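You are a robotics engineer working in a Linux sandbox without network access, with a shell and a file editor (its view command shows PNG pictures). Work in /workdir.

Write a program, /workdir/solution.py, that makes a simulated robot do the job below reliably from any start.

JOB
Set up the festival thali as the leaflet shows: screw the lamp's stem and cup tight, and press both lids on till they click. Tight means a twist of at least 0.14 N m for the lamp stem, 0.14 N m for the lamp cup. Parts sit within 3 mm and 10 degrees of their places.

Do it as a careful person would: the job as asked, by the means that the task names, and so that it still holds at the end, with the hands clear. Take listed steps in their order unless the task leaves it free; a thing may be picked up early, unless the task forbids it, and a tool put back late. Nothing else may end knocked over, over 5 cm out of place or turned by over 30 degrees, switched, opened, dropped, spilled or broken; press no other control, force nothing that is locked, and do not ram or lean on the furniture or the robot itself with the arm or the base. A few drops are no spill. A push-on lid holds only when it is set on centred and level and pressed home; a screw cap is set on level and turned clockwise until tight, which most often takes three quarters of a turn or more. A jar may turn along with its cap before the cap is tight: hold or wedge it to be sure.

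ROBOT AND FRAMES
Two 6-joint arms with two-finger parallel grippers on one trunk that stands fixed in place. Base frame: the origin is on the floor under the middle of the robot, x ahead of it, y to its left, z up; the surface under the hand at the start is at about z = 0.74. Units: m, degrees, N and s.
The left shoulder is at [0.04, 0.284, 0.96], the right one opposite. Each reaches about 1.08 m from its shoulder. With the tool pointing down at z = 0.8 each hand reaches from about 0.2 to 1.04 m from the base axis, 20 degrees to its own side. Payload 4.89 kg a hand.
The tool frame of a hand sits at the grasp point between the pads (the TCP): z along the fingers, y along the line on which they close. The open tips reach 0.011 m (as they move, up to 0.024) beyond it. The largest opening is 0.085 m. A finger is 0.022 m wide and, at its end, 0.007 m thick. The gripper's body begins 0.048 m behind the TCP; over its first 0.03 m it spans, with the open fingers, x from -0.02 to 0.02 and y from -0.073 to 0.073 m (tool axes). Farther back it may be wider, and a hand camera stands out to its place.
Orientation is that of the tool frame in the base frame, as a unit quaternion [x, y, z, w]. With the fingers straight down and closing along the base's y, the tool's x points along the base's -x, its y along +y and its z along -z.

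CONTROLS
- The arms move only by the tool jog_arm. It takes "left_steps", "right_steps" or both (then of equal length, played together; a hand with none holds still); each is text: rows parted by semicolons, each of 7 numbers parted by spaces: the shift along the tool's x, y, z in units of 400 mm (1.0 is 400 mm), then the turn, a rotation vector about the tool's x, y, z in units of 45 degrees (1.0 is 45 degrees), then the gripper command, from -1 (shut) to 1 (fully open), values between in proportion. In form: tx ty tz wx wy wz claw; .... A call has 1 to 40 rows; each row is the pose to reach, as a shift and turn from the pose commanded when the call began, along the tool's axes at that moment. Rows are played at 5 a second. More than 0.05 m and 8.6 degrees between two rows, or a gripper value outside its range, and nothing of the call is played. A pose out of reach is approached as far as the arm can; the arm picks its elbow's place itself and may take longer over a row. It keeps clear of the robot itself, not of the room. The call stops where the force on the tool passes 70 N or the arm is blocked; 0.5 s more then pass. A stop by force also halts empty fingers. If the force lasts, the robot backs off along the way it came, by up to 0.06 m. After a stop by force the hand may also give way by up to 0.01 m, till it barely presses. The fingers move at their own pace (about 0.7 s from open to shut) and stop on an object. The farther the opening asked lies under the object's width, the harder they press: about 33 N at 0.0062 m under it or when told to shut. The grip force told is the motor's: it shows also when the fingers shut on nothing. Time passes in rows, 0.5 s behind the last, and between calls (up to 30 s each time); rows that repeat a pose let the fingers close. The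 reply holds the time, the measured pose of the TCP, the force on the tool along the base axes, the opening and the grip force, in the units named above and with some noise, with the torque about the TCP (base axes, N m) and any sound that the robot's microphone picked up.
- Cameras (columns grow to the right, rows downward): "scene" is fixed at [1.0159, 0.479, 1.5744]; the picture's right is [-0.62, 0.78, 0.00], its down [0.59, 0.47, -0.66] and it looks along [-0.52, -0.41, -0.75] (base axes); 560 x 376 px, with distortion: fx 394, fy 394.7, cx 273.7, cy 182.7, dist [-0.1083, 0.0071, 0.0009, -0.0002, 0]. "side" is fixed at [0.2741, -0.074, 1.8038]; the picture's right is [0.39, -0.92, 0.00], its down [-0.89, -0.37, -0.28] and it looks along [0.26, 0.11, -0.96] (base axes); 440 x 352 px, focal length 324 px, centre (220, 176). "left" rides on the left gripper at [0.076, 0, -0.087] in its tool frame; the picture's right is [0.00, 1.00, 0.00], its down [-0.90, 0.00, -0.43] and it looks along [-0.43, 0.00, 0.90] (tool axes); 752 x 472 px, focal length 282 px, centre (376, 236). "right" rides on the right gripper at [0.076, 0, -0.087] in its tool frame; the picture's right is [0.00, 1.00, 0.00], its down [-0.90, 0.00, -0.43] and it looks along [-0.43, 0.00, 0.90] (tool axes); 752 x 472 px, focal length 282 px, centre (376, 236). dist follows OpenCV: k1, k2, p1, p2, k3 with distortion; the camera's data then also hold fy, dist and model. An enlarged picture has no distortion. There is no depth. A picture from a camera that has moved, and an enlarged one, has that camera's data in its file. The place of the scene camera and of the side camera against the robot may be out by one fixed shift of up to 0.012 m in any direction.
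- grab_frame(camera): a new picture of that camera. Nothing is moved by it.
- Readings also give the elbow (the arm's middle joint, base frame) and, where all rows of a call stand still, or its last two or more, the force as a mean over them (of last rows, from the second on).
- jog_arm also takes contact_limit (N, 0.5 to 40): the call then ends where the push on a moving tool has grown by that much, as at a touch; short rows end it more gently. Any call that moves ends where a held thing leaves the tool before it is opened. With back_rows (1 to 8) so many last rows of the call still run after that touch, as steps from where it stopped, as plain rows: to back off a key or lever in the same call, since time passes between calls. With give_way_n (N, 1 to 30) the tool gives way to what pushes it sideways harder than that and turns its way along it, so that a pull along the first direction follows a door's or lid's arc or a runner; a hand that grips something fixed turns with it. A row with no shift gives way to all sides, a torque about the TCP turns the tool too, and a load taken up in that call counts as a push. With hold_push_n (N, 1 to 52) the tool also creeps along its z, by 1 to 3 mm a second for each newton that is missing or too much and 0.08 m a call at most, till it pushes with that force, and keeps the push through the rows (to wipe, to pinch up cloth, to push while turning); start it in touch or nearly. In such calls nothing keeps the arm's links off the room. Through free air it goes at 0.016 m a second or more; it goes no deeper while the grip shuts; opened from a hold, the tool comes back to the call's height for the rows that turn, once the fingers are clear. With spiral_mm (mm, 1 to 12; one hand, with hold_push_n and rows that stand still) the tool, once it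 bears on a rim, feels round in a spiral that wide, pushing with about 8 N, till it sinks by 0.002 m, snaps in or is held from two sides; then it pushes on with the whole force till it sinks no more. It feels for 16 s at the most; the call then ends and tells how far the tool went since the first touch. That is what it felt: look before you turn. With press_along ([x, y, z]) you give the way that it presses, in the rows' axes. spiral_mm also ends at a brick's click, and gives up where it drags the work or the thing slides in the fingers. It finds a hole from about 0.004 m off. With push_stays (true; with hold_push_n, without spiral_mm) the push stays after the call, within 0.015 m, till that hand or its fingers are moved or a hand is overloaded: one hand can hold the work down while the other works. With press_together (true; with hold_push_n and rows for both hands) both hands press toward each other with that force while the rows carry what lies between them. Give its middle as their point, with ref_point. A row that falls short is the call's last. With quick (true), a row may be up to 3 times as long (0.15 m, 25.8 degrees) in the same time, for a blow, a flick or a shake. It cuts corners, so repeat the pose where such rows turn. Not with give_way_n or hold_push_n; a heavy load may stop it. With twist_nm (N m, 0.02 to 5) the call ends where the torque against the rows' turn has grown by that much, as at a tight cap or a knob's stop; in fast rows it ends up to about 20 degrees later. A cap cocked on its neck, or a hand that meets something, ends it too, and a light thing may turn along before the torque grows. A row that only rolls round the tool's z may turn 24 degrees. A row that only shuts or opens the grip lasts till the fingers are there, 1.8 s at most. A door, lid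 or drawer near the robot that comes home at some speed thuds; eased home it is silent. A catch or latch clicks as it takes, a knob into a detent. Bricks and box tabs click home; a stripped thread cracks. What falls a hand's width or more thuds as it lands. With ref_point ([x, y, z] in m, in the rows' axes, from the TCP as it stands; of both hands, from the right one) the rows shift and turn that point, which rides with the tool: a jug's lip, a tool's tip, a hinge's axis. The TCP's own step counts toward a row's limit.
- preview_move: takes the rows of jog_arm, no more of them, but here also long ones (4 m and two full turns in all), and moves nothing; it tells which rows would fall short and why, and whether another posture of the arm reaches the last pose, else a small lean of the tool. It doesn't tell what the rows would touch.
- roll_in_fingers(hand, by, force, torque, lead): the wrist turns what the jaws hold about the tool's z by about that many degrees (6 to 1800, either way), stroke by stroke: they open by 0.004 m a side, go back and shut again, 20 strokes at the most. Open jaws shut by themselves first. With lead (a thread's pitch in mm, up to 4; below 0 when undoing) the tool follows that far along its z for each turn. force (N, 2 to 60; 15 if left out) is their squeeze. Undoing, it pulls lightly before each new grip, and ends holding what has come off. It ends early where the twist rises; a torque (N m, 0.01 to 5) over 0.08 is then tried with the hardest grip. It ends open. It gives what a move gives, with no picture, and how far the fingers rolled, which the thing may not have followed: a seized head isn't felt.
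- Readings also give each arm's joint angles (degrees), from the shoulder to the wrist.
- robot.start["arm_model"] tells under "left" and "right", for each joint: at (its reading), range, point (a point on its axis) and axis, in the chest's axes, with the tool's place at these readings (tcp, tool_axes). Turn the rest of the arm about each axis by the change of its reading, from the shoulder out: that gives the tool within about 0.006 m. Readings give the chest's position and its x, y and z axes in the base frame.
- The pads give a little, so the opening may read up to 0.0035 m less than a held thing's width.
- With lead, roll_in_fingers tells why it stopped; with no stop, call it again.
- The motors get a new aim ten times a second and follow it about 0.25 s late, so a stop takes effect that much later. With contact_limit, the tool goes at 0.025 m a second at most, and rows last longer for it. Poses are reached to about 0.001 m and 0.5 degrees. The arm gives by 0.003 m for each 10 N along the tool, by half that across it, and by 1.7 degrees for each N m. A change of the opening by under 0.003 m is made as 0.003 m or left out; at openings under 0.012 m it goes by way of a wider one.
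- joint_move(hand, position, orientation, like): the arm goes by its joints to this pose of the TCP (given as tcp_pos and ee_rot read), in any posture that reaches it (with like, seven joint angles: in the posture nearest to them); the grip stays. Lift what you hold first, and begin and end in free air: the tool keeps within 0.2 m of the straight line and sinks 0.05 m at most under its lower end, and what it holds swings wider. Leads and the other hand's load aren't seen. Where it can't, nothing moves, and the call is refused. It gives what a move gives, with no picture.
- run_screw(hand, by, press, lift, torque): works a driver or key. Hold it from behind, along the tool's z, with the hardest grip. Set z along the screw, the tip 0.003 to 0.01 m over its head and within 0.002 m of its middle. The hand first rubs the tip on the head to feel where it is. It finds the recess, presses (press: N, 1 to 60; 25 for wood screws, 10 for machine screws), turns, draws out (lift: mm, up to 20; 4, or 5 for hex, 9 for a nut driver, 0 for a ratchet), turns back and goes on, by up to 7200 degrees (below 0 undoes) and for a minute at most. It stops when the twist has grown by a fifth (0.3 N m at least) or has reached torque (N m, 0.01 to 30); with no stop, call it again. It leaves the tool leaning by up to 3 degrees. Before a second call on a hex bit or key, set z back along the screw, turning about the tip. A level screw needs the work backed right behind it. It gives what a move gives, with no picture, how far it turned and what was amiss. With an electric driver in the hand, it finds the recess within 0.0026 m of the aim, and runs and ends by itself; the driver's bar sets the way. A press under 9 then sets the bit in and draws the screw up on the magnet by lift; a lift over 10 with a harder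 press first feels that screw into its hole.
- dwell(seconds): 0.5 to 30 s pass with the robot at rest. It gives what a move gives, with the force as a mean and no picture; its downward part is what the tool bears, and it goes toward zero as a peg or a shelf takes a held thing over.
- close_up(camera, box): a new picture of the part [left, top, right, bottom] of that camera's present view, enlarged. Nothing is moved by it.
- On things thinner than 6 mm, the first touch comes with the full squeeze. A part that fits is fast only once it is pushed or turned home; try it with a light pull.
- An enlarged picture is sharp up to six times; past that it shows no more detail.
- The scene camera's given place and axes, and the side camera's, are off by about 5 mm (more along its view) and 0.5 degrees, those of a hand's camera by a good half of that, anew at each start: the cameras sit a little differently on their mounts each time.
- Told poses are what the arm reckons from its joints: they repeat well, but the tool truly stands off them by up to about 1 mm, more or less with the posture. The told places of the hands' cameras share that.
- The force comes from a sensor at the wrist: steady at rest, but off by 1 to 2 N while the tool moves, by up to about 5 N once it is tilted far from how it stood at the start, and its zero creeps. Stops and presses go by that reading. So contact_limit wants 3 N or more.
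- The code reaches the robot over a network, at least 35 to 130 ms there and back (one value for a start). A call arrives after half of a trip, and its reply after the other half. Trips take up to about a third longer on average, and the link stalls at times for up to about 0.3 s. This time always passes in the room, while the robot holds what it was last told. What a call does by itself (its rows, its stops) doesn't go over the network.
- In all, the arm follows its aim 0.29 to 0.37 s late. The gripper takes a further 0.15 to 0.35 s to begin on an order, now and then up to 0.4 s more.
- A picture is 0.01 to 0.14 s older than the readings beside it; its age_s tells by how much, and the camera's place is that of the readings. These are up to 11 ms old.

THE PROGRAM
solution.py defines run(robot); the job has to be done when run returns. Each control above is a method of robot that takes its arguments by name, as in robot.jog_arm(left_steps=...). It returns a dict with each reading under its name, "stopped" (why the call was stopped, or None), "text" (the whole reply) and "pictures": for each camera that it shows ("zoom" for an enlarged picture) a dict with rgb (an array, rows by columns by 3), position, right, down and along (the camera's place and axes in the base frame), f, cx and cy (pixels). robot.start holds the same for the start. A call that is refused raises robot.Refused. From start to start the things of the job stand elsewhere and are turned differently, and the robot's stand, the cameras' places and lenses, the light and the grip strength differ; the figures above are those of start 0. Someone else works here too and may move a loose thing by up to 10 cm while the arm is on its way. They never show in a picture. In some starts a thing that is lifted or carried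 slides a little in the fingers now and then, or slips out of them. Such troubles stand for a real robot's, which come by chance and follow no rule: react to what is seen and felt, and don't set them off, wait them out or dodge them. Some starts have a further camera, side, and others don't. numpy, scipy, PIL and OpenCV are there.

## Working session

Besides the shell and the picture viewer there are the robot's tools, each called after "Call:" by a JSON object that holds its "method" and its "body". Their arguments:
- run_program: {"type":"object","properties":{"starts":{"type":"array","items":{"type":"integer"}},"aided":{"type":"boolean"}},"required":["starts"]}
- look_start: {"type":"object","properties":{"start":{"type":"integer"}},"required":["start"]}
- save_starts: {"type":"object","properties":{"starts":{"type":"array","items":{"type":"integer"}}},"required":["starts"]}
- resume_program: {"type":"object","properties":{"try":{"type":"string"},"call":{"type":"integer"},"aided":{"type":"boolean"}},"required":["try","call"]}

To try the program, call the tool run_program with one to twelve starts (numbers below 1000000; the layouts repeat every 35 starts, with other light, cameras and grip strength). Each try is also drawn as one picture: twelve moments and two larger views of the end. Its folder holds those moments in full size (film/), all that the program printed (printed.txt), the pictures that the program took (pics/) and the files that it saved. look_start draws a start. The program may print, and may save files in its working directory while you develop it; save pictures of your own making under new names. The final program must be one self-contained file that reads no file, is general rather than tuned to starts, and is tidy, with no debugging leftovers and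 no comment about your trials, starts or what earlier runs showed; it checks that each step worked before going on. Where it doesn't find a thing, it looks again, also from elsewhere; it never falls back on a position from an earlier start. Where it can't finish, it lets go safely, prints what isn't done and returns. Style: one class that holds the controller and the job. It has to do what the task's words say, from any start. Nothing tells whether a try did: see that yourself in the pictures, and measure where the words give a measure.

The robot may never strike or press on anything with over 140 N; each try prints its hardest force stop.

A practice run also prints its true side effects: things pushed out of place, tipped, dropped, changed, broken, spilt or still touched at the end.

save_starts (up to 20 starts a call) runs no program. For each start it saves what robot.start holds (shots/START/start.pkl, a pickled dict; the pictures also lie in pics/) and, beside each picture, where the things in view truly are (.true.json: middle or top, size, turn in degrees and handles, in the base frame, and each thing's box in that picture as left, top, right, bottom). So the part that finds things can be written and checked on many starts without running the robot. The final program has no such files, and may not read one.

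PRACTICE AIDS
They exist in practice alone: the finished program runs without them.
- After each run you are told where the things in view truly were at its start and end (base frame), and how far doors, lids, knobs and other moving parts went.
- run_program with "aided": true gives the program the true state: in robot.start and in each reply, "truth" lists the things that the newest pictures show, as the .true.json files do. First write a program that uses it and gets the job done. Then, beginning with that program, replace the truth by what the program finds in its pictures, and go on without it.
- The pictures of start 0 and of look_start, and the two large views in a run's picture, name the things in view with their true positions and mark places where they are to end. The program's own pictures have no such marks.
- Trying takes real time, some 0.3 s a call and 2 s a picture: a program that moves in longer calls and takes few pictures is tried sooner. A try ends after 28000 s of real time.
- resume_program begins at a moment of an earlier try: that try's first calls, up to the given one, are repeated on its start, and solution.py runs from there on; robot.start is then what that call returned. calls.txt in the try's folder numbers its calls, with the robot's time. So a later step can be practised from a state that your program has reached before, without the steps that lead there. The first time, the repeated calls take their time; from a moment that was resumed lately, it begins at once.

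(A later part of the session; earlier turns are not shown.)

```bash
cd /workdir; mkdir -p dev; cat > dev/summ.py <<'E'
import json,glob,pickle,collections
for s in range(40):
    th={}
    for f in glob.glob(f'shots/{s}/pics/*.true.json'):
        for t in json.load(open(f))['things']: th[t['name']]=t
    d=pickle.load(open(f'shots/{s}/start.pkl','rb'))
    print('==',s,d['left_tcp_pos'],d['right_tcp_pos'],d['chest position'],d['pictures']['scene']['position'],d['pictures']['side']['position'],d['pictures']['scene']['rgb'].shape,d['pictures']['left']['rgb'].shape,d['pictures']['left']['f'])
    if s<8 or s==35:
      for n,t in sorted(th.items()): print('   ',n,t['centre'],t['size'],t['yaw'],t['tilt'],t['foot_top_z'],{k:v for k,v in t.items() if k not in('name','centre','size','yaw','tilt','foot_top_z','box')})
E
python3 dev/summ.py
```

```text
== 0 [0.5919, 0.2047, 1.0475] [0.6948, -0.3847, 1.0274] [-0.0001, 0.0002, 0.9601] [1.0159 0.479  1.5744] [ 0.2741 -0.074   1.8038] (376, 560, 3) (472, 752, 3) 282.4
    copper urn [0.535, -0.165, 0.778] [0.056, 0.056, 0.058] 98.0 0 [0.749, 0.807] {}
    green project board [0.575, 0.02, 0.744] [0.8, 0.32, 0.009] -90.0 0 [0.74, 0.749] {}
    hand bell [0.634, -0.403, 0.782] [0.04, 0.04, 0.076] 101.0 17 [0.739, 0.825] {}
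    laddoo sweet [0.43, -0.374, 0.767] [0.036, 0.036, 0.036] -54.0 0 [0.749, 0.785] {}
    lamp cup [0.67, 0.217, 0.758] [0.048, 0.048, 0.019] -85.0 0 [0.749, 0.768] {}
    lamp stem [0.571, 0.452, 0.755] [0.038, 0.038, 0.06] 69.0 99 [0.724, 0.787] {}
    leaf crown [0.475, 0.308, 0.771] [0.053, 0.056, 0.043] 98.0 0 [0.749, 0.792] {}
    model coconut [0.628, -0.165, 0.775] [0.035, 0.035, 0.053] -180.0 0 [0.749, 0.802] {}
    powder pot [0.633, -0.287, 0.765] [0.04, 0.04, 0.032] 175.0 0 [0.749, 0.781] {}
    powder pot lid [0.635, 0.289, 0.762] [0.041, 0.041, 0.026] -102.0 0 [0.749, 0.775] {}
    rice pot [0.755, 0.301, 0.76] [0.04, 0.04, 0.032] -98.0 15 [0.739, 0.782] {}
    rice pot lid [0.733, -0.187, 0.762] [0.041, 0.041, 0.026] 54.0 0 [0.749, 0.775] {}
    sweet bowl [0.431, 0.207, 0.76] [0.055, 0.055, 0.023] -94.0 0 [0.749, 0.772] {}
    tea light [0.742, -0.258, 0.755] [0.038, 0.038, 0.016] -157.0 24 [0.737, 0.772] {}
    thali leaflet [0.896, 0.033, 0.873] [0.42, 0.193, 0.265] -88.0 0 [0.74, 1.005] {}
    thali plate [0.585, 0.02, 0.757] [0.28, 0.28, 0.016] -90.0 0 [0.749, 0.765] {}
== 1 [0.545, 0.1323, 0.9853] [0.512, -0.387, 1.0831] [-0.0001, 0.0001, 0.9601] [ 0.9827 -0.2209  1.6601] [ 0.0593 -0.1079  1.7847] (376, 560, 3) (472, 752, 3) 282.4
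    copper urn [0.654, -0.241, 0.778] [0.056, 0.056, 0.058] 77.0 0 [0.749, 0.807] {}
    green project board [0.525, -0.03, 0.744] [0.8, 0.32, 0.009] -90.0 0 [0.74, 0.749] {}
    hand bell [0.494, -0.215, 0.787] [0.04, 0.04, 0.076] 46.0 0 [0.749, 0.825] {}
    laddoo sweet [0.683, -0.391, 0.767] [0.036, 0.036, 0.036] 159.0 0 [0.749, 0.785] {}
    lamp cup [0.39, 0.395, 0.75] [0.048, 0.048, 0.019] -114.0 0 [0.74, 0.759] {}
    lamp stem [0.53, 0.246, 0.764] [0.038, 0.038, 0.06] 13.0 99 [0.74, 0.788] {}
    leaf crown [0.442, 0.242, 0.771] [0.053, 0.056, 0.043] -91.0 0 [0.749, 0.792] {}
    model coconut [0.53, -0.489, 0.766] [0.035, 0.035, 0.053] 17.0 0 [0.74, 0.793] {}
    powder pot [0.56, -0.386, 0.765] [0.04, 0.04, 0.032] -46.0 0 [0.749, 0.781] {}
    powder pot lid [0.679, 0.315, 0.762] [0.041, 0.041, 0.026] 87.0 0 [0.749, 0.775] {}
    rice pot [0.704, 0.245, 0.76] [0.04, 0.04, 0.032] -150.0 15 [0.738, 0.783] {}
    rice pot lid [0.465, -0.384, 0.762] [0.041, 0.041, 0.026] -61.0 0 [0.749, 0.775] {}
    sweet bowl [0.553, 0.376, 0.759] [0.055, 0.055, 0.023] 105.0 29 [0.733, 0.785] {}
    tea light [0.344, -0.167, 0.748] [0.038, 0.038, 0.016] -53.0 0 [0.74, 0.756] {}
    thali leaflet [0.852, -0.097, 0.873] [0.42, 0.193, 0.265] -86.0 0 [0.74, 1.005] {}
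    thali plate [0.535, -0.03, 0.757] [0.28, 0.28, 0.016] -90.0 0 [0.749, 0.765] {}
== 2 [0.6216, 0.0766, 1.026] [0.6125, -0.5243, 1.0424] [0.0002, -0.0001, 0.9601] [0.3003 0.722  1.4787] [ 0.3413 -0.0168  1.8749] (376, 560, 3) (472, 752, 3) 282.4
    copper urn [0.707, -0.248, 0.773] [0.056, 0.056, 0.058] -100.0 16 [0.736, 0.81] {}
    green project board [0.525, 0.02, 0.744] [0.8, 0.32, 0.009] -90.0 0 [0.74, 0.749] {}
    hand bell [0.61, -0.353, 0.787] [0.04, 0.04, 0.076] 79.0 0 [0.749, 0.825] {}
    laddoo sweet [0.43, -0.305, 0.767] [0.036, 0.036, 0.036] 139.0 0 [0.749, 0.785] {}
    lamp cup [0.525, 0.305, 0.758] [0.048, 0.048, 0.019] -90.0 0 [0.749, 0.768] {}
    lamp stem [0.447, 0.296, 0.764] [0.038, 0.038, 0.06] -171.0 99 [0.733, 0.796] {}
    leaf crown [0.343, 0.344, 0.762] [0.053, 0.056, 0.043] -94.0 49 [0.723, 0.801] {}
    model coconut [0.541, -0.187, 0.775] [0.035, 0.035, 0.053] -116.0 0 [0.749, 0.802] {}
    powder pot [0.528, -0.265, 0.765] [0.04, 0.04, 0.032] -123.0 0 [0.749, 0.781] {}
    powder pot lid [0.636, 0.335, 0.762] [0.041, 0.041, 0.026] -93.0 0 [0.749, 0.775] {}
    rice pot [0.35, 0.414, 0.761] [0.04, 0.04, 0.032] -99.0 18 [0.739, 0.783] {}
    rice pot lid [0.638, -0.157, 0.762] [0.041, 0.041, 0.026] -4.0 0 [0.749, 0.775] {}
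    sweet bowl [0.441, 0.226, 0.76] [0.055, 0.055, 0.023] 63.0 0 [0.749, 0.772] {}
    tea light [0.377, -0.43, 0.748] [0.038, 0.038, 0.016] -114.0 0 [0.74, 0.756] {}
    thali leaflet [0.868, 0.052, 0.873] [0.42, 0.193, 0.265] -91.0 0 [0.74, 1.005] {}
    thali plate [0.535, 0.02, 0.757] [0.28, 0.28, 0.016] -90.0 0 [0.749, 0.765] {}
== 3 [0.6217, 0.122, 0.9973] [0.5366, -0.4488, 1.015] [-0.0002, 0.0, 0.96] [ 1.0568 -0.2939  1.6611] [ 0.3048 -0.1174  1.842 ] (376, 560, 3) (472, 752, 3) 282.4
    copper urn [0.525, -0.372, 0.769] [0.056, 0.056, 0.058] 28.0 0 [0.74, 0.798] {}
    green project board [0.625, 0.07, 0.744] [0.8, 0.32, 0.009] -90.0 0 [0.74, 0.749] {}
    hand bell [0.707, -0.396, 0.778] [0.04, 0.04, 0.076] -3.0 0 [0.74, 0.816] {}
    laddoo sweet [0.66, -0.164, 0.767] [0.036, 0.036, 0.036] 162.0 0 [0.749, 0.785] {}
    lamp cup [0.712, 0.379, 0.758] [0.048, 0.048, 0.019] 118.0 0 [0.749, 0.768] {}
    lamp stem [0.697, 0.282, 0.764] [0.038, 0.038, 0.06] -31.0 99 [0.737, 0.792] {}
    leaf crown [0.5, 0.44, 0.771] [0.053, 0.056, 0.043] 60.0 0 [0.749, 0.792] {}
    model coconut [0.831, -0.268, 0.757] [0.035, 0.035, 0.053] 89.0 82 [0.734, 0.781] {}
    powder pot [0.587, -0.248, 0.765] [0.04, 0.04, 0.032] -7.0 0 [0.749, 0.781] {}
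    powder pot lid [0.722, 0.458, 0.762] [0.041, 0.041, 0.026] -42.0 0 [0.749, 0.775] {}
    rice pot [0.603, 0.478, 0.763] [0.04, 0.04, 0.032] -9.0 28 [0.738, 0.788] {}
    rice pot lid [0.451, -0.095, 0.758] [0.041, 0.041, 0.026] 84.0 17 [0.739, 0.777] {}
    sweet bowl [0.625, 0.27, 0.76] [0.055, 0.055, 0.023] -90.0 0 [0.749, 0.772] {}
    tea light [0.455, -0.238, 0.754] [0.038, 0.038, 0.016] 138.0 20 [0.737, 0.771] {}
    thali leaflet [0.938, 0.007, 0.873] [0.42, 0.193, 0.265] -80.0 0 [0.74, 1.005] {}
    thali plate [0.635, 0.07, 0.757] [0.28, 0.28, 0.016] -90.0 0 [0.749, 0.765] {}
== 4 [0.5488, 0.1124, 1.0487] [0.5483, -0.5117, 1.0466] [0.0, 0.0001, 0.9599] [0.2154 0.6552 1.4344] [ 0.2746 -0.2359  1.8061] (376, 560, 3) (472, 752, 3) 282.4
    copper urn [0.809, -0.373, 0.769] [0.056, 0.056, 0.058] -128.0 0 [0.74, 0.798] {}
    green project board [0.625, -0.03, 0.744] [0.8, 0.32, 0.009] -90.0 0 [0.74, 0.749] {}
    hand bell [0.589, -0.462, 0.778] [0.04, 0.04, 0.076] 6.0 0 [0.74, 0.816] {}
    laddoo sweet [0.655, -0.359, 0.767] [0.036, 0.036, 0.036] 158.0 0 [0.749, 0.785] {}
    lamp cup [0.448, 0.107, 0.752] [0.048, 0.048, 0.019] -107.0 12 [0.736, 0.768] {}
    lamp stem [0.553, 0.348, 0.764] [0.038, 0.038, 0.06] -51.0 99 [0.733, 0.795] {}
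    leaf crown [0.697, 0.346, 0.771] [0.053, 0.056, 0.043] 135.0 0 [0.749, 0.792] {}
    model coconut [0.618, -0.242, 0.775] [0.035, 0.035, 0.053] 146.0 0 [0.749, 0.802] {}
    powder pot [0.559, -0.372, 0.765] [0.04, 0.04, 0.032] -61.0 0 [0.749, 0.781] {}
    powder pot lid [0.58, 0.235, 0.762] [0.041, 0.041, 0.026] 115.0 0 [0.749, 0.775] {}
    rice pot [0.801, 0.241, 0.761] [0.04, 0.04, 0.032] -162.0 17 [0.738, 0.784] {}
    rice pot lid [0.458, -0.396, 0.76] [0.041, 0.041, 0.026] -7.0 24 [0.739, 0.781] {}
    sweet bowl [0.454, 0.353, 0.757] [0.055, 0.055, 0.023] 149.0 20 [0.734, 0.781] {}
    tea light [0.448, -0.059, 0.753] [0.038, 0.038, 0.016] 99.0 16 [0.739, 0.766] {}
    thali plate [0.635, -0.03, 0.757] [0.28, 0.28, 0.016] -90.0 0 [0.749, 0.765] {}
== 5 [0.5482, 0.1144, 1.0391] [0.5816, -0.4211, 1.066] [-0.0, 0.0002, 0.9602] [0.9457 0.5791 1.5998] [ 0.313  -0.0713  1.8878] (376, 560, 3) (472, 752, 3) 282.4
    copper urn [0.595, -0.138, 0.778] [0.056, 0.056, 0.058] -117.0 0 [0.749, 0.807] {}
    green project board [0.575, 0.07, 0.744] [0.8, 0.32, 0.009] -90.0 0 [0.74, 0.749] {}
    hand bell [0.488, -0.413, 0.778] [0.04, 0.04, 0.076] 15.0 0 [0.74, 0.816] {}
    laddoo sweet [0.505, -0.28, 0.767] [0.036, 0.036, 0.036] -113.0 0 [0.749, 0.785] {}
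    lamp cup [0.565, 0.315, 0.758] [0.048, 0.048, 0.019] -23.0 0 [0.749, 0.768] {}
    lamp stem [0.4, 0.328, 0.755] [0.038, 0.038, 0.06] 145.0 98 [0.728, 0.782] {}
    leaf crown [0.682, 0.386, 0.771] [0.053, 0.056, 0.043] 39.0 0 [0.749, 0.792] {}
    model coconut [0.671, -0.139, 0.775] [0.035, 0.035, 0.053] 177.0 0 [0.749, 0.802] {}
    powder pot [0.64, -0.317, 0.765] [0.04, 0.04, 0.032] -85.0 0 [0.749, 0.781] {}
    powder pot lid [0.614, 0.479, 0.76] [0.041, 0.041, 0.026] -131.0 21 [0.737, 0.782] {}
    rice pot [0.473, 0.288, 0.765] [0.04, 0.04, 0.032] -70.0 0 [0.749, 0.781] {}
    rice pot lid [0.409, -0.219, 0.761] [0.041, 0.041, 0.026] -144.0 26 [0.737, 0.785] {}
    sweet bowl [0.438, 0.476, 0.759] [0.055, 0.055, 0.023] 68.0 27 [0.733, 0.785] {}
    tea light [0.647, -0.253, 0.757] [0.038, 0.038, 0.016] 69.0 0 [0.749, 0.765] {}
    thali leaflet [0.9, 0.004, 0.873] [0.42, 0.193, 0.265] -82.0 0 [0.74, 1.005] {}
    thali plate [0.585, 0.07, 0.757] [0.28, 0.28, 0.016] -90.0 0 [0.749, 0.765] {}
== 6 [0.5334, 0.1718, 1.0292] [0.6491, -0.246, 0.9844] [0.0001, 0.0, 0.96] [1.1336 0.3914 1.5853] [0.2239 0.1007 2.149 ] (376, 560, 3) (472, 752, 3) 282.4
    copper urn [0.627, -0.147, 0.778] [0.056, 0.056, 0.058] 47.0 0 [0.749, 0.807] {}
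    green project board [0.675, 0.07, 0.744] [0.8, 0.32, 0.009] -90.0 0 [0.74, 0.749] {}
    hand bell [0.71, -0.122, 0.787] [0.04, 0.04, 0.076] 118.0 0 [0.749, 0.825] {}
    laddoo sweet [0.705, -0.265, 0.767] [0.036, 0.036, 0.036] 102.0 0 [0.749, 0.785] {}
    lamp cup [0.553, 0.268, 0.758] [0.048, 0.048, 0.019] -108.0 0 [0.749, 0.768] {}
    lamp stem [0.824, 0.426, 0.764] [0.038, 0.038, 0.06] 48.0 100 [0.734, 0.794] {}
    leaf crown [0.74, 0.355, 0.771] [0.053, 0.056, 0.043] 45.0 0 [0.749, 0.792] {}
    model coconut [0.779, -0.281, 0.775] [0.035, 0.035, 0.053] 169.0 0 [0.749, 0.802] {}
    powder pot [0.645, -0.394, 0.756] [0.04, 0.04, 0.032] 94.0 0 [0.74, 0.772] {}
    powder pot lid [0.525, 0.472, 0.759] [0.041, 0.041, 0.026] 101.0 19 [0.738, 0.78] {}
    rice pot [0.498, 0.155, 0.761] [0.04, 0.04, 0.032] 105.0 17 [0.738, 0.783] {}
    rice pot lid [0.878, -0.178, 0.753] [0.041, 0.041, 0.026] 89.0 0 [0.74, 0.766] {}
    sweet bowl [0.649, 0.332, 0.76] [0.055, 0.055, 0.023] -7.0 0 [0.749, 0.772] {}
    tea light [0.518, -0.159, 0.757] [0.038, 0.038, 0.016] 148.0 0 [0.749, 0.765] {}
    thali plate [0.685, 0.07, 0.757] [0.28, 0.28, 0.016] -90.0 0 [0.749, 0.765] {}
== 7 [0.5862, 0.1276, 1.0195] [0.6057, -0.287, 1.0102] [-0.0001, -0.0, 0.9599] [-0.2293  0.9354  1.5725] [ 0.8877 -0.1479  1.8641] (376, 560, 3) (472, 752, 3) 282.4
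    copper urn [0.77, -0.215, 0.778] [0.056, 0.056, 0.058] -45.0 0 [0.749, 0.807] {}
    green project board [0.625, 0.02, 0.744] [0.8, 0.32, 0.009] -90.0 0 [0.74, 0.749] {}
    hand bell [0.685, -0.344, 0.787] [0.04, 0.04, 0.076] 19.0 0 [0.749, 0.825] {}
    laddoo sweet [0.77, -0.433, 0.758] [0.036, 0.036, 0.036] 150.0 0 [0.74, 0.776] {}
    lamp cup [0.529, 0.289, 0.758] [0.048, 0.048, 0.019] -105.0 0 [0.749, 0.768] {}
    lamp stem [0.463, 0.433, 0.758] [0.038, 0.038, 0.06] 152.0 112 [0.729, 0.788] {}
    leaf crown [0.602, 0.508, 0.762] [0.053, 0.056, 0.043] 20.0 0 [0.74, 0.783] {}
    model coconut [0.658, -0.272, 0.775] [0.035, 0.035, 0.053] -54.0 0 [0.749, 0.802] {}
    powder pot [0.565, -0.185, 0.765] [0.04, 0.04, 0.032] -99.0 0 [0.749, 0.781] {}
    powder pot lid [0.447, 0.096, 0.758] [0.041, 0.041, 0.026] -117.0 15 [0.738, 0.777] {}
    rice pot [0.445, 0.344, 0.76] [0.04, 0.04, 0.032] 166.0 15 [0.739, 0.782] {}
    rice pot lid [0.453, -0.222, 0.759] [0.041, 0.041, 0.026] -165.0 18 [0.739, 0.779] {}
    sweet bowl [0.757, 0.327, 0.76] [0.055, 0.055, 0.023] 172.0 0 [0.749, 0.772] {}
    tea light [0.649, -0.186, 0.757] [0.038, 0.038, 0.016] -24.0 0 [0.749, 0.765] {}
    thali leaflet [0.966, -0.017, 0.873] [0.42, 0.193, 0.265] -79.0 0 [0.74, 1.005] {}
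    thali plate [0.635, 0.02, 0.757] [0.28, 0.28, 0.016] -90.0 0 [0.749, 0.765] {}
== 8 [0.6605, 0.1687, 1.0104] [0.5528, -0.2922, 1.091] [0.0001, 0.0, 0.96] [0.339  0.8235 1.5368] [0.9929 0.1849 1.8263] (376, 560, 3) (472, 752, 3) 282.4
== 9 [0.556, 0.0668, 1.0891] [0.4365, -0.4682, 1.0781] [-0.0, -0.0, 0.9601] [ 1.0855 -0.3282  1.7385] [0.2154 0.3497 2.1663] (376, 560, 3) (472, 752, 3) 282.4
== 10 [0.5384, 0.1557, 1.0651] [0.5529, -0.3792, 1.0908] [-0.0, -0.0002, 0.9599] [0.9185 0.6746 1.5253] [-0.0592  0.7174  1.3136] (376, 560, 3) (472, 752, 3) 282.4
== 11 [0.6416, 0.2179, 0.9894] [0.6876, -0.4128, 1.0666] [0.0002, 0.0001, 0.96] [0.0498 0.7641 1.4001] [ 0.1897 -0.0162  1.8476] (376, 560, 3) (472, 752, 3) 282.4
== 12 [0.596, 0.2062, 1.0847] [0.5611, -0.2108, 1.0635] [-0.0, -0.0001, 0.9602] [ 1.1372 -0.3728  1.5644] [ 0.4013 -0.075   1.8519] (376, 560, 3) (472, 752, 3) 282.4
== 13 [0.5561, 0.0689, 1.0521] [0.5383, -0.3088, 1.0656] [0.0001, -0.0001, 0.96] [0.6017 0.6868 1.5241] [0.3594 0.3143 2.1245] (376, 560, 3) (472, 752, 3) 282.4
== 14 [0.5492, 0.1125, 1.0813] [0.5363, -0.2881, 1.0867] [-0.0, 0.0001, 0.96] [0.052  0.6091 1.3812] [0.5132 0.0192 1.8623] (376, 560, 3) (472, 752, 3) 282.4
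== 15 [0.6246, 0.2073, 1.0147] [0.6329, -0.3803, 1.0355] [0.0, 0.0002, 0.9601] [ 1.1108 -0.2891  1.6416] [ 0.2864 -0.4031  1.6422] (376, 560, 3) (472, 752, 3) 282.4
== 16 [0.6177, 0.1131, 0.9835] [0.4717, -0.4581, 1.0556] [0.0002, -0.0001, 0.9598] [0.924  0.682  1.9956] [ 0.2303 -0.1377  1.8737] (376, 560, 3) (472, 752, 3) 282.4
== 17 [0.55, 0.1105, 1.0834] [0.598, -0.405, 1.077] [0.0, 0.0001, 0.96] [ 0.1676 -0.4382  1.6089] [0.8711 0.159  1.8264] (376, 560, 3) (472, 752, 3) 282.4
== 18 [0.5495, 0.1118, 1.0249] [0.6247, -0.3622, 1.0826] [0.0001, -0.0001, 0.9601] [0.8776 0.7945 1.4827] [ 0.3147 -0.1674  1.8805] (376, 560, 3) (472, 752, 3) 282.4
== 19 [0.5505, 0.1011, 1.0393] [0.5097, -0.3242, 1.0566] [-0.0002, 0.0003, 0.9601] [ 0.0771 -0.3426  1.6199] [0.8049 0.3181 1.7844] (376, 560, 3) (472, 752, 3) 282.4
== 20 [0.5746, 0.2644, 1.0346] [0.6468, -0.2587, 1.0851] [-0.0, 0.0001, 0.96] [-0.172   1.527   1.7612] [ 0.2091 -0.0245  1.8697] (376, 560, 3) (472, 752, 3) 282.4
== 21 [0.5223, 0.204, 1.0177] [0.6273, -0.3174, 1.0197] [-0.0, -0.0001, 0.9599] [0.4582 1.5704 1.8471] [0.3414 0.3866 1.8141] (376, 560, 3) (472, 752, 3) 282.4
== 22 [0.5567, 0.0612, 1.0636] [0.4723, -0.3806, 1.0889] [0.0002, -0.0, 0.9598] [1.0493 0.1507 1.6656] [ 0.2154 -0.0999  1.8269] (376, 560, 3) (472, 752, 3) 282.4
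== 23 [0.6135, 0.0716, 0.9968] [0.5361, -0.4083, 1.0633] [0.0001, -0.0001, 0.9601] [0.0805 0.6197 1.3839] [ 0.2493 -0.154   1.8193] (376, 560, 3) (472, 752, 3) 282.4
== 24 [0.7005, 0.3796, 1.0238] [0.5452, -0.2437, 1.0372] [0.0001, 0.0, 0.96] [0.1688 0.8423 1.4744] [ 0.4078 -0.1058  1.8186] (376, 560, 3) (472, 752, 3) 282.4
== 25 [0.6451, 0.0476, 1.0045] [0.5805, -0.4585, 1.0609] [0.0, -0.0, 0.96] [ 1.0528 -0.4228  1.7249] [-0.0133  0.7803  1.1599] (376, 560, 3) (472, 752, 3) 282.4
== 26 [0.5557, 0.2384, 1.0613] [0.5825, -0.2652, 1.0638] [-0.0002, -0.0, 0.9598] [0.0981 0.7718 1.3888] [0.7812 0.1725 1.8559] (376, 560, 3) (472, 752, 3) 282.4
== 27 [0.5557, 0.0662, 1.0828] [0.6829, -0.4203, 1.0441] [-0.0001, 0.0001, 0.9601] [1.0498 0.1173 1.6579] [ 0.3135 -0.3574  1.7856] (376, 560, 3) (472, 752, 3) 282.4
== 28 [0.5493, 0.1097, 1.06] [0.59, -0.3649, 1.0469] [-0.0, 0.0001, 0.9601] [0.3841 0.8056 1.4236] [0.7431 0.2032 1.8104] (376, 560, 3) (472, 752, 3) 282.4
== 29 [0.5501, 0.1074, 0.9891] [0.5449, -0.2708, 1.0821] [0.0001, -0.0001, 0.96] [0.1165 0.7855 1.3845] [0.2574 0.4699 2.1175] (376, 560, 3) (472, 752, 3) 282.4
== 30 [0.5746, 0.1795, 1.0538] [0.5625, -0.3341, 0.9849] [0.0001, 0.0, 0.96] [0.2    0.8899 1.4151] [ 0.1217 -0.2124  2.1963] (376, 560, 3) (472, 752, 3) 282.4
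== 31 [0.5295, 0.1846, 1.0289] [0.6617, -0.3538, 1.0003] [0.0, -0.0001, 0.9599] [1.1145 0.4643 1.667 ] [0.422  0.1999 1.8181] (376, 560, 3) (472, 752, 3) 282.4
== 32 [0.6712, 0.2225, 1.0018] [0.5923, -0.367, 1.0729] [0.0, 0.0001, 0.96] [ 1.046  -0.5057  1.5483] [0.2685 0.0983 2.1636] (376, 560, 3) (472, 752, 3) 282.4
== 33 [0.6443, 0.2437, 1.0434] [0.5286, -0.2797, 1.0013] [-0.0002, -0.0001, 0.9601] [0.4069 0.9426 1.4357] [0.6622 0.2041 1.8771] (376, 560, 3) (472, 752, 3) 282.4
== 34 [0.6357, 0.2315, 1.0568] [0.4672, -0.3099, 1.065] [0.0, 0.0, 0.96] [0.1692 0.7624 1.5499] [0.1887 0.0816 1.8306] (376, 560, 3) (472, 752, 3) 282.4
== 35 [0.5962, 0.1981, 1.0358] [0.5842, -0.3709, 1.0064] [-0.0, 0.0, 0.9599] [ 1.0277 -0.2621  1.6572] [ 0.3608 -0.16    1.8124] (376, 560, 3) (472, 752, 3) 282.4
    copper urn [0.535, -0.165, 0.778] [0.056, 0.056, 0.058] 98.0 0 [0.749, 0.807] {}
    green project board [0.575, 0.02, 0.744] [0.8, 0.32, 0.009] -90.0 0 [0.74, 0.749] {}
    hand bell [0.634, -0.403, 0.782] [0.04, 0.04, 0.076] 101.0 17 [0.739, 0.825] {}
    laddoo sweet [0.43, -0.374, 0.767] [0.036, 0.036, 0.036] -54.0 0 [0.749, 0.785] {}
    lamp cup [0.67, 0.217, 0.758] [0.048, 0.048, 0.019] -85.0 0 [0.749, 0.768] {}
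    lamp stem [0.571, 0.452, 0.755] [0.038, 0.038, 0.06] 69.0 99 [0.724, 0.787] {}
    leaf crown [0.475, 0.308, 0.771] [0.053, 0.056, 0.043] 98.0 0 [0.749, 0.792] {}
    model coconut [0.628, -0.165, 0.775] [0.035, 0.035, 0.053] -180.0 0 [0.749, 0.802] {}
    powder pot [0.633, -0.287, 0.765] [0.04, 0.04, 0.032] 175.0 0 [0.749, 0.781] {}
    powder pot lid [0.635, 0.289, 0.762] [0.041, 0.041, 0.026] -102.0 0 [0.749, 0.775] {}
    rice pot [0.755, 0.301, 0.76] [0.04, 0.04, 0.032] -98.0 15 [0.739, 0.782] {}
    rice pot lid [0.733, -0.187, 0.762] [0.041, 0.041, 0.026] 54.0 0 [0.749, 0.775] {}
    sweet bowl [0.431, 0.207, 0.76] [0.055, 0.055, 0.023] -94.0 0 [0.749, 0.772] {}
    tea light [0.742, -0.258, 0.755] [0.038, 0.038, 0.016] -157.0 24 [0.737, 0.772] {}
    thali leaflet [0.896, 0.033, 0.873] [0.42, 0.193, 0.265] -88.0 0 [0.74, 1.005] {}
    thali plate [0.585, 0.02, 0.757] [0.28, 0.28, 0.016] -90.0 0 [0.749, 0.765] {}
== 36 [0.6427, 0.074, 1.0012] [0.6277, -0.4568, 1.0888] [-0.0, 0.0002, 0.9601] [0.9928 0.3792 1.5444] [ 0.2496 -0.101   1.8439] (376, 560, 3) (472, 752, 3) 282.4
== 37 [0.5535, 0.0896, 0.986] [0.6296, -0.4857, 1.0822] [0.0001, -0.0001, 0.9599] [0.9595 0.2934 1.6666] [0.2892 0.0275 1.8655] (376, 560, 3) (472, 752, 3) 282.4
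== 38 [0.6262, 0.1672, 1.079] [0.6147, -0.371, 1.0045] [-0.0001, 0.0, 0.96] [0.1483 0.72   1.4712] [0.1898 0.1456 1.8138] (376, 560, 3) (472, 752, 3) 282.4
== 39 [0.5585, 0.05, 1.0844] [0.5724, -0.4846, 0.9894] [0.0001, 0.0002, 0.9599] [ 1.0846 -0.3423  1.6217] [ 0.1966 -0.0197  2.1749] (376, 560, 3) (472, 752, 3) 282.4
```

```bash
cd /workdir; cat > dev/mont.py <<'E'
import sys
from PIL import Image, ImageDraw
def mont(files,out,cols=3,w=None,labels=None):
    ims=[Image.open(f).convert('RGB') if isinstance(f,str) else Image.fromarray(f) for f in files]
    if w: ims=[i.resize((w,int(i.height*w/i.width)),Image.LANCZOS) for i in ims]
    W=max(i.width for i in ims);H=max(i.height for i in ims)
    rows=(len(ims)+cols-1)//cols
    M=Image.new('RGB',(W*cols,H*rows))
    for k,i in enumerate(ims):
        M.paste(i,(k%cols*W,k//cols*H))
        l=labels[k] if labels else (files[k][-28:] if isinstance(files[k],str) else str(k))
        ImageDraw.Draw(M).text((k%cols*W+3,k//cols*H+3),l,fill=(0,255,255))
    M.save(out)
if __name__=='__main__':
    mont(sys.argv[4:],sys.argv[1],int(sys.argv[2]),int(sys.argv[3]) or None)
E
python3 dev/mont.py /tmp/m.png 3 0 shots/{1,2,3,4,5,6,7,8,9}/pics/000_scene.png
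```

```text
(no output)
```

View /tmp/m.png

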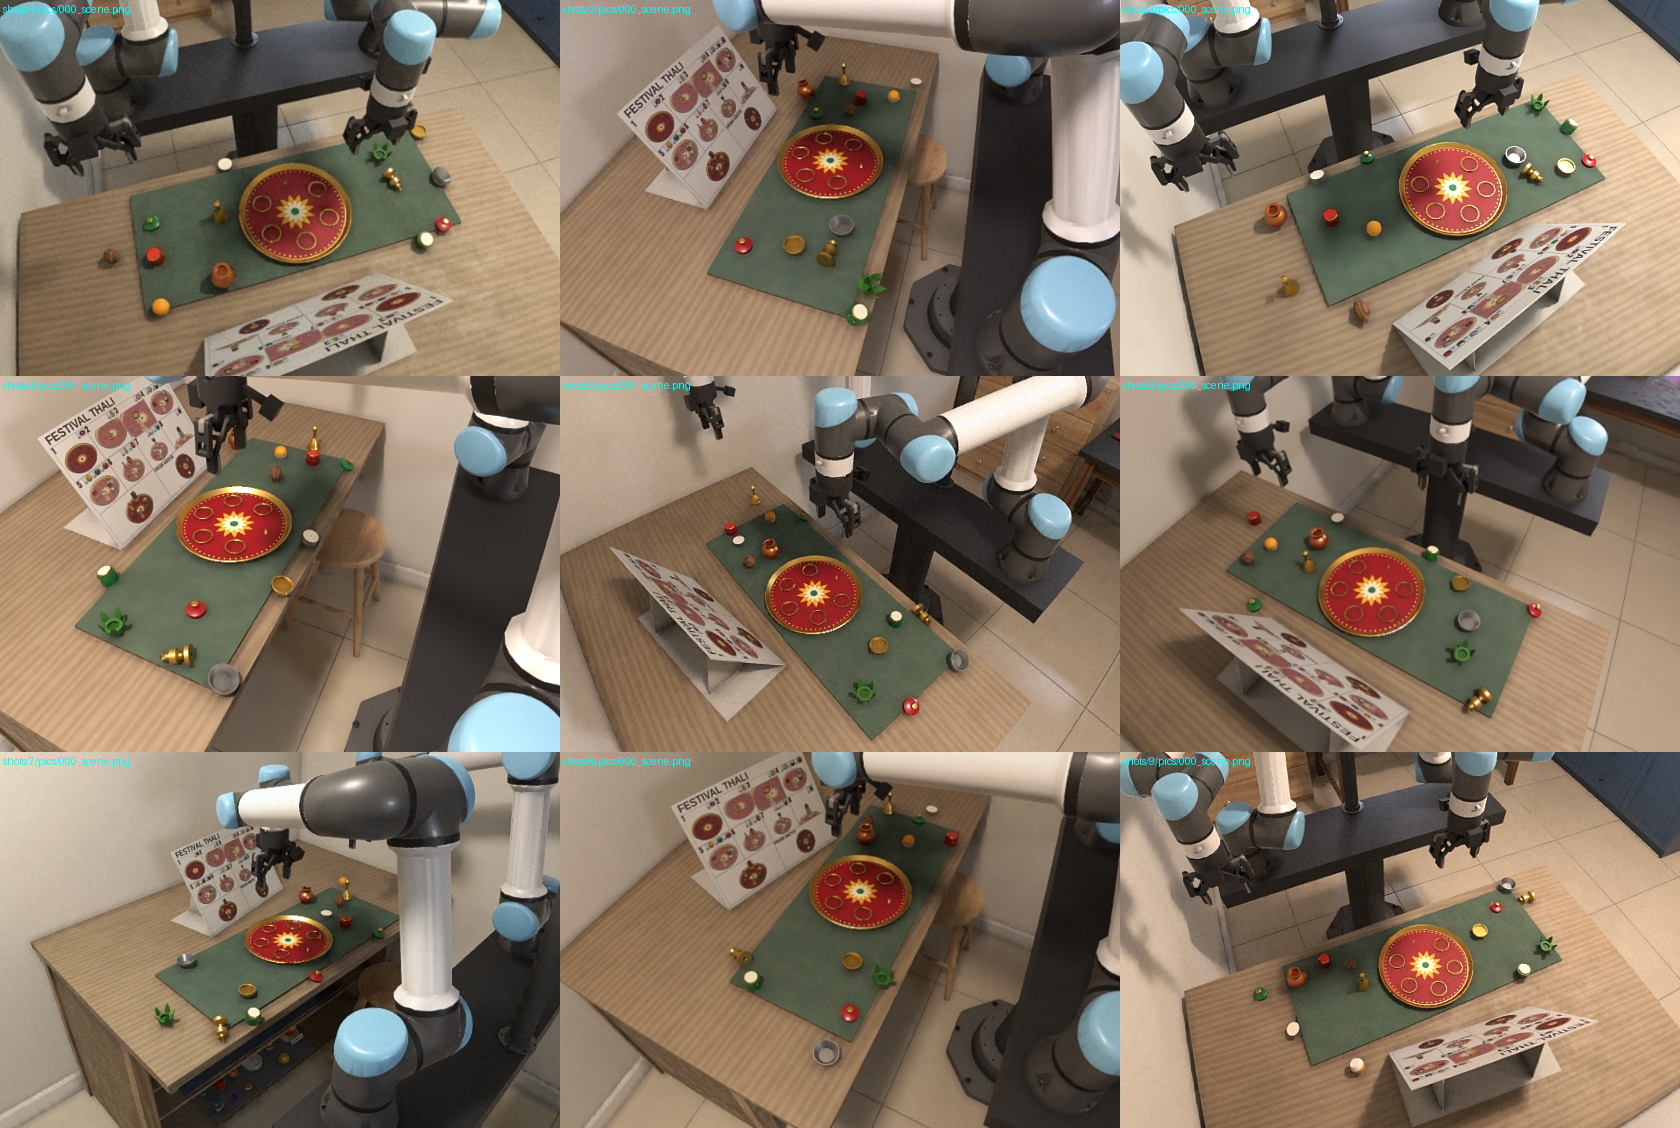

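```bash
cd /workdir; cat > dev/lib.py <<'E'
import numpy as np, cv2, pickle
from scipy.spatial.transform import Rotation as Rot, Slerp
from PIL import Image
def down(yaw=0.0, pitch=0.0):
    R0=np.array([[-1,0,0],[0,1,0],[0,0,-1.]])
    return Rot.from_euler('z',yaw,degrees=True).as_matrix()@Rot.from_euler('y',-pitch,degrees=True).as_matrix()@R0
class X:
    def __init__(s,robot):
        s.r=robot; s.last=robot.start; s.grip={'left':1.,'right':1.}
    def pose(s,h):
        return np.array(s.last[h+'_tcp_pos']),Rot.from_quat(s.last[h+'_ee_rot']).as_matrix()
    def keep(s,o):
        if 'left_tcp_pos' in o: s.last=o
        return o
    def move(s,h,p,R=None,step=0.04,ang=8,width=None,hold=0,**k):
        p0,R0=s.pose(h)
        if R is None: R=R0
        if width is not None: s.grip[h]=width/0.085*2-1
        d=R0.T@(np.array(p)-p0); w=Rot.from_matrix(R0.T@R).as_rotvec(degrees=True)
        n=max(1,int(np.ceil(max(np.linalg.norm(d)/step,np.linalg.norm(w)/ang))))
        rows=[list(d*min(i,n)/n/0.4)+list(w*min(i,n)/n/45)+[s.grip[h]] for i in range(1,n+1+hold)]
        return s.keep(s.r.jog_arm(**{h+'_steps':';'.join(' '.join('%.5f'%v for v in r) for r in rows)},**k))
def save(pic,name):
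    Image.fromarray(pic['rgb']).save(name+'.png')
    pickle.dump(pic,open(name+'.pkl','wb'))
E
cat dev/lib.py > solution.py; cat >> solution.py <<'E'
def run(robot):
    x=X(robot)
    o=x.move('left',[0.70,0.033,1.0],down(0,45))
    print(o['text'], o.keys(), o['pictures'].keys())
    o=robot.grab_frame(camera='left'); print(o['text'], o.keys(), o['pictures'].keys())
    save(o['pictures']['left'],'leaf')
    for i,b in enumerate([[150,0,600,282],[150,150,600,432]]):
        o=robot.close_up(camera='left',box=b); print(o['text'],{k:(v.shape if k=='rgb' else v) for k,v in o['pictures']['zoom'].items()})
        save(o['pictures']['zoom'],'z%d'%i)
E
```

```text
(no output)
```

Call:
{"method": "run_program", "body": {"starts": [0], "aided": true}}

```text
start 0: the program ran to its end; ended at 3 s after 4 calls; force stops 0; side effects: none; picture: runs/003_start0/film.png
truly, at the start (base frame, m): tea light middle [0.742, -0.258, 0.755], turned -157.0 degrees; powder pot middle [0.633, -0.287, 0.765], turned 175.0 degrees; rice pot middle [0.755, 0.301, 0.76], turned -98.0 degrees; copper urn middle [0.535, -0.165, 0.778], turned 98.0 degrees; leaf crown middle [0.475, 0.308, 0.771], turned 98.0 degrees; model coconut middle [0.628, -0.165, 0.775], turned -180.0 degrees; hand bell middle [0.634, -0.403, 0.782], turned 101.0 degrees; sweet bowl middle [0.431, 0.207, 0.76], turned -94.0 degrees; laddoo sweet middle [0.43, -0.374, 0.767], turned -54.0 degrees; lamp stem middle [0.571, 0.452, 0.755], turned 69.0 degrees; lamp cup middle [0.67, 0.217, 0.758], turned -85.0 degrees; powder pot lid middle [0.635, 0.289, 0.762], turned -102.0 degrees; rice pot lid middle [0.733, -0.187, 0.762], turned 54.0 degrees; thali plate middle [0.585, 0.02, 0.757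], turned -90.0 degrees; green project board middle [0.575, 0.02, 0.744], turned -90.0 degrees; thali leaflet middle [0.896, 0.033, 0.873], turned -88.0 degrees
truly, at the end (base frame, m): tea light middle [0.742, -0.258, 0.755], turned -157.0 degrees; powder pot middle [0.633, -0.287, 0.765], turned 175.0 degrees; rice pot middle [0.755, 0.301, 0.76], turned -98.0 degrees; copper urn middle [0.535, -0.165, 0.778], turned 98.0 degrees; leaf crown middle [0.475, 0.308, 0.771], turned 98.0 degrees; model coconut middle [0.628, -0.165, 0.775], turned -180.0 degrees; hand bell middle [0.634, -0.403, 0.782], turned 101.0 degrees; sweet bowl middle [0.431, 0.207, 0.76], turned -94.0 degrees; laddoo sweet middle [0.43, -0.374, 0.767], turned -54.0 degrees; lamp stem middle [0.571, 0.452, 0.755], turned 69.0 degrees; lamp cup middle [0.67, 0.217, 0.758], turned -85.0 degrees; powder pot lid middle [0.635, 0.289, 0.762], turned -102.0 degrees; rice pot lid middle [0.733, -0.187, 0.762], turned 54.0 degrees; thali leaflet middle [0.896, 0.033, 0.873], turned -88.0 degrees; thali plate middle [0.585, 0.02, 0.757], turned -90.0 degrees; green project board middle [0.575, 0.02, 0.744], turned -90.0 degrees
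clock: 2.0
left_tcp_pos: [0.6999, 0.0333, 1.0003]
left_ee_rot: [-0.002, 0.925, 0.002, 0.381]
left_wrist_force: [1.5, 0.7, -0.5]
left_ft_torque: [0.0, 0.07, -0.12]
left_gripper_width: 0.0853
left_finger_force: 0.1
left_joint angles: [26.9, 28.2, 0.0, 97.5, 167.1, 108.9, 19.9]
left_elbow: [0.236, 0.3231, 1.3351]
right_tcp_pos: [0.6947, -0.3849, 1.0274]
right_ee_rot: [0.001, 1.0, 0.0, 0.001]
right_wrist_force: [-0.4, -0.4, 0.3]
right_ft_torque: [0.05, -0.06, 0.02]
right_gripper_width: 0.0853
right_finger_force: 0.0
right_joint angles: [-9.0, 19.3, 0.0, 84.3, 103.6, 90.0, -8.8]
right_elbow: [0.199, -0.4349, 1.3608]
left joints allow a turn about the tool's z of: [190.0, -150.0]
chest position: [-0.0002, 0.0001, 0.9601]
chest axes: [[1.0, -0.0001, 0.0001], [0.0001, 1.0, 0.0], [-0.0001, 0.0, 1.0]] dict_keys(['stopped', 'text', 'clock', 'left_tcp_pos', 'left_ee_rot', 'left_wrist_force', 'left_ft_torque', 'left_gripper_width', 'left_finger_force', 'left_joint angles', 'left_elbow', 'right_tcp_pos', 'right_ee_rot', 'right_wrist_force', 'right_ft_torque', 'right_gripper_width', 'right_finger_force', 'right_joint angles', 'right_elbow', "left joints allow a turn about the tool's z of", 'chest position', 'chest axes', 'truth', 'pictures']) dict_keys([])
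taken dict_keys(['stopped', 'text', 'taken', 'truth', 'pictures']) dict_keys(['left'])
1.67 times; it has an f, cx and cy of its own {'position': array([0.5846, 0.0333, 1.0067]), 'right': array([-0.0046,  1.    ,  0.0014]), 'down': array([3.360e-01, 2.000e-04, 9.418e-01]), 'along': array([ 0.9418,  0.0048, -0.336 ]), 'f': 472.0, 'cx': 377.7, 'cy': 394.4, 'age_s': 0.134, 'rgb': (472, 752, 3)}
1.67 times; it has an f, cx and cy of its own {'position': array([0.5846, 0.0333, 1.0068]), 'right': array([-0.0045,  1.    ,  0.0012]), 'down': array([3.359e-01, 4.000e-04, 9.419e-01]), 'along': array([ 0.9419,  0.0047, -0.3359]), 'f': 472.0, 'cx': 377.7, 'cy': 144.1, 'age_s': 0.131, 'rgb': (472, 752, 3)}
```

```bash
cd /workdir; ls -R runs/003_start0 | head -50; cat runs/003_start0/calls.txt | cut -c1-200
```

```text
runs/003_start0:
calls.txt
film
film.png
leaf.pkl
leaf.png
pics
printed.txt
solution.py
z0.pkl
z0.png
z1.pkl
z1.png

runs/003_start0/film:
00_0s.png
01_0s.png
02_0s.png
03_0s.png
04_0s.png
05_0s.png
06_3s.png
07_3s.png
08_3s.png
09_3s.png
10_3s.png
11_3s.png

runs/003_start0/pics:
000_left.json
000_left.png
000_right.json
000_right.png
000_scene.json
000_scene.png
000_side.json
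000_side.png
002_left.json
002_left.png
003_zoom.json
003_zoom.png
004_zoom.json
004_zoom.png
1 2.0 s jog_arm
2 2.1 s grab_frame
3 2.4 s close_up
4 2.7 s close_up
```

View /workdir/runs/003_start0/leaf.png

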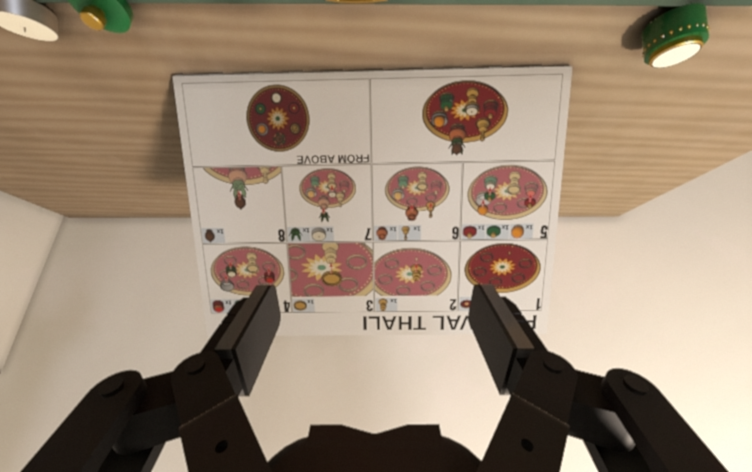

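```bash
cd /workdir; cat dev/lib.py > solution.py; cat >> solution.py <<'E'
def run(robot):
    x=X(robot)
    o=x.move('left',[0.70,0.033,1.045],down(0,52))
    o=robot.grab_frame(camera='left')
    save(o['pictures']['left'],'leaf')
    i=0
    for t in (20,100,180):
      for l in (170,275,375,470):
        o=robot.close_up(camera='left',box=[l-10,t-5,l+115,t+95])
        save(o['pictures']['zoom'],'z%d'%i); i+=1
    o=robot.close_up(camera='left',box=[160,0,590,290]); save(o['pictures']['zoom'],'zall')
E
```

```text
(no output)
```

Call:
{"method": "run_program", "body": {"starts": [0]}}

```text
start 0: the program ran to its end; ended at 7 s after 15 calls; force stops 0; side effects: none; picture: runs/004_start0/film.png
truly, at the start (base frame, m): tea light middle [0.742, -0.258, 0.755], turned -157.0 degrees; powder pot middle [0.633, -0.287, 0.765], turned 175.0 degrees; rice pot middle [0.755, 0.301, 0.76], turned -98.0 degrees; copper urn middle [0.535, -0.165, 0.778], turned 98.0 degrees; leaf crown middle [0.475, 0.308, 0.771], turned 98.0 degrees; model coconut middle [0.628, -0.165, 0.775], turned -180.0 degrees; hand bell middle [0.634, -0.403, 0.782], turned 101.0 degrees; sweet bowl middle [0.431, 0.207, 0.76], turned -94.0 degrees; laddoo sweet middle [0.43, -0.374, 0.767], turned -54.0 degrees; lamp stem middle [0.571, 0.452, 0.755], turned 69.0 degrees; lamp cup middle [0.67, 0.217, 0.758], turned -85.0 degrees; powder pot lid middle [0.635, 0.289, 0.762], turned -102.0 degrees; rice pot lid middle [0.733, -0.187, 0.762], turned 54.0 degrees; thali plate middle [0.585, 0.02, 0.757], turned -90.0 degrees; green project board middle [0.575, 0.02, 0.744], turned -90.0 degrees; thali leaflet middle [0.896, 0.033, 0.873], turned -88.0 degrees
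truly, at the end (base frame, m): tea light middle [0.742, -0.258, 0.755], turned -157.0 degrees; powder pot middle [0.633, -0.287, 0.765], turned 175.0 degrees; rice pot middle [0.755, 0.301, 0.76], turned -98.0 degrees; copper urn middle [0.535, -0.165, 0.778], turned 98.0 degrees; leaf crown middle [0.475, 0.308, 0.771], turned 98.0 degrees; model coconut middle [0.628, -0.165, 0.775], turned -180.0 degrees; hand bell middle [0.634, -0.403, 0.782], turned 101.0 degrees; sweet bowl middle [0.431, 0.207, 0.76], turned -94.0 degrees; laddoo sweet middle [0.43, -0.374, 0.767], turned -54.0 degrees; lamp stem middle [0.571, 0.452, 0.755], turned 69.0 degrees; lamp cup middle [0.67, 0.217, 0.758], turned -85.0 degrees; powder pot lid middle [0.635, 0.289, 0.762], turned -102.0 degrees; rice pot lid middle [0.733, -0.187, 0.762], turned 54.0 degrees; thali leaflet middle [0.896, 0.033, 0.873], turned -88.0 degrees; thali plate middle [0.585, 0.02, 0.757], turned -90.0 degrees; green project board middle [0.575, 0.02, 0.744], turned -90.0 degrees
```

```bash
cd /workdir; python3 -c "
import sys; sys.path.insert(0,'dev')
from mont import mont
import numpy as np
from PIL import Image
d='runs/004_start0/'
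r=lambda n:np.ascontiguousarray(np.array(Image.open(d+n+'.png'))[::-1,::-1])
Image.fromarray(r('zall')).resize((1400,int(1400*r('zall').shape[0]/r('zall').shape[1])),Image.LANCZOS).save('/tmp/a.png')
mont([r('z%d'%i) for i in (11,10,9,8,7,6,5,4)],'/tmp/m.png',4,480)
mont([r('z%d'%i) for i in (3,2,1,0)],'/tmp/n.png',2)
"
```

```text
(no output)
```

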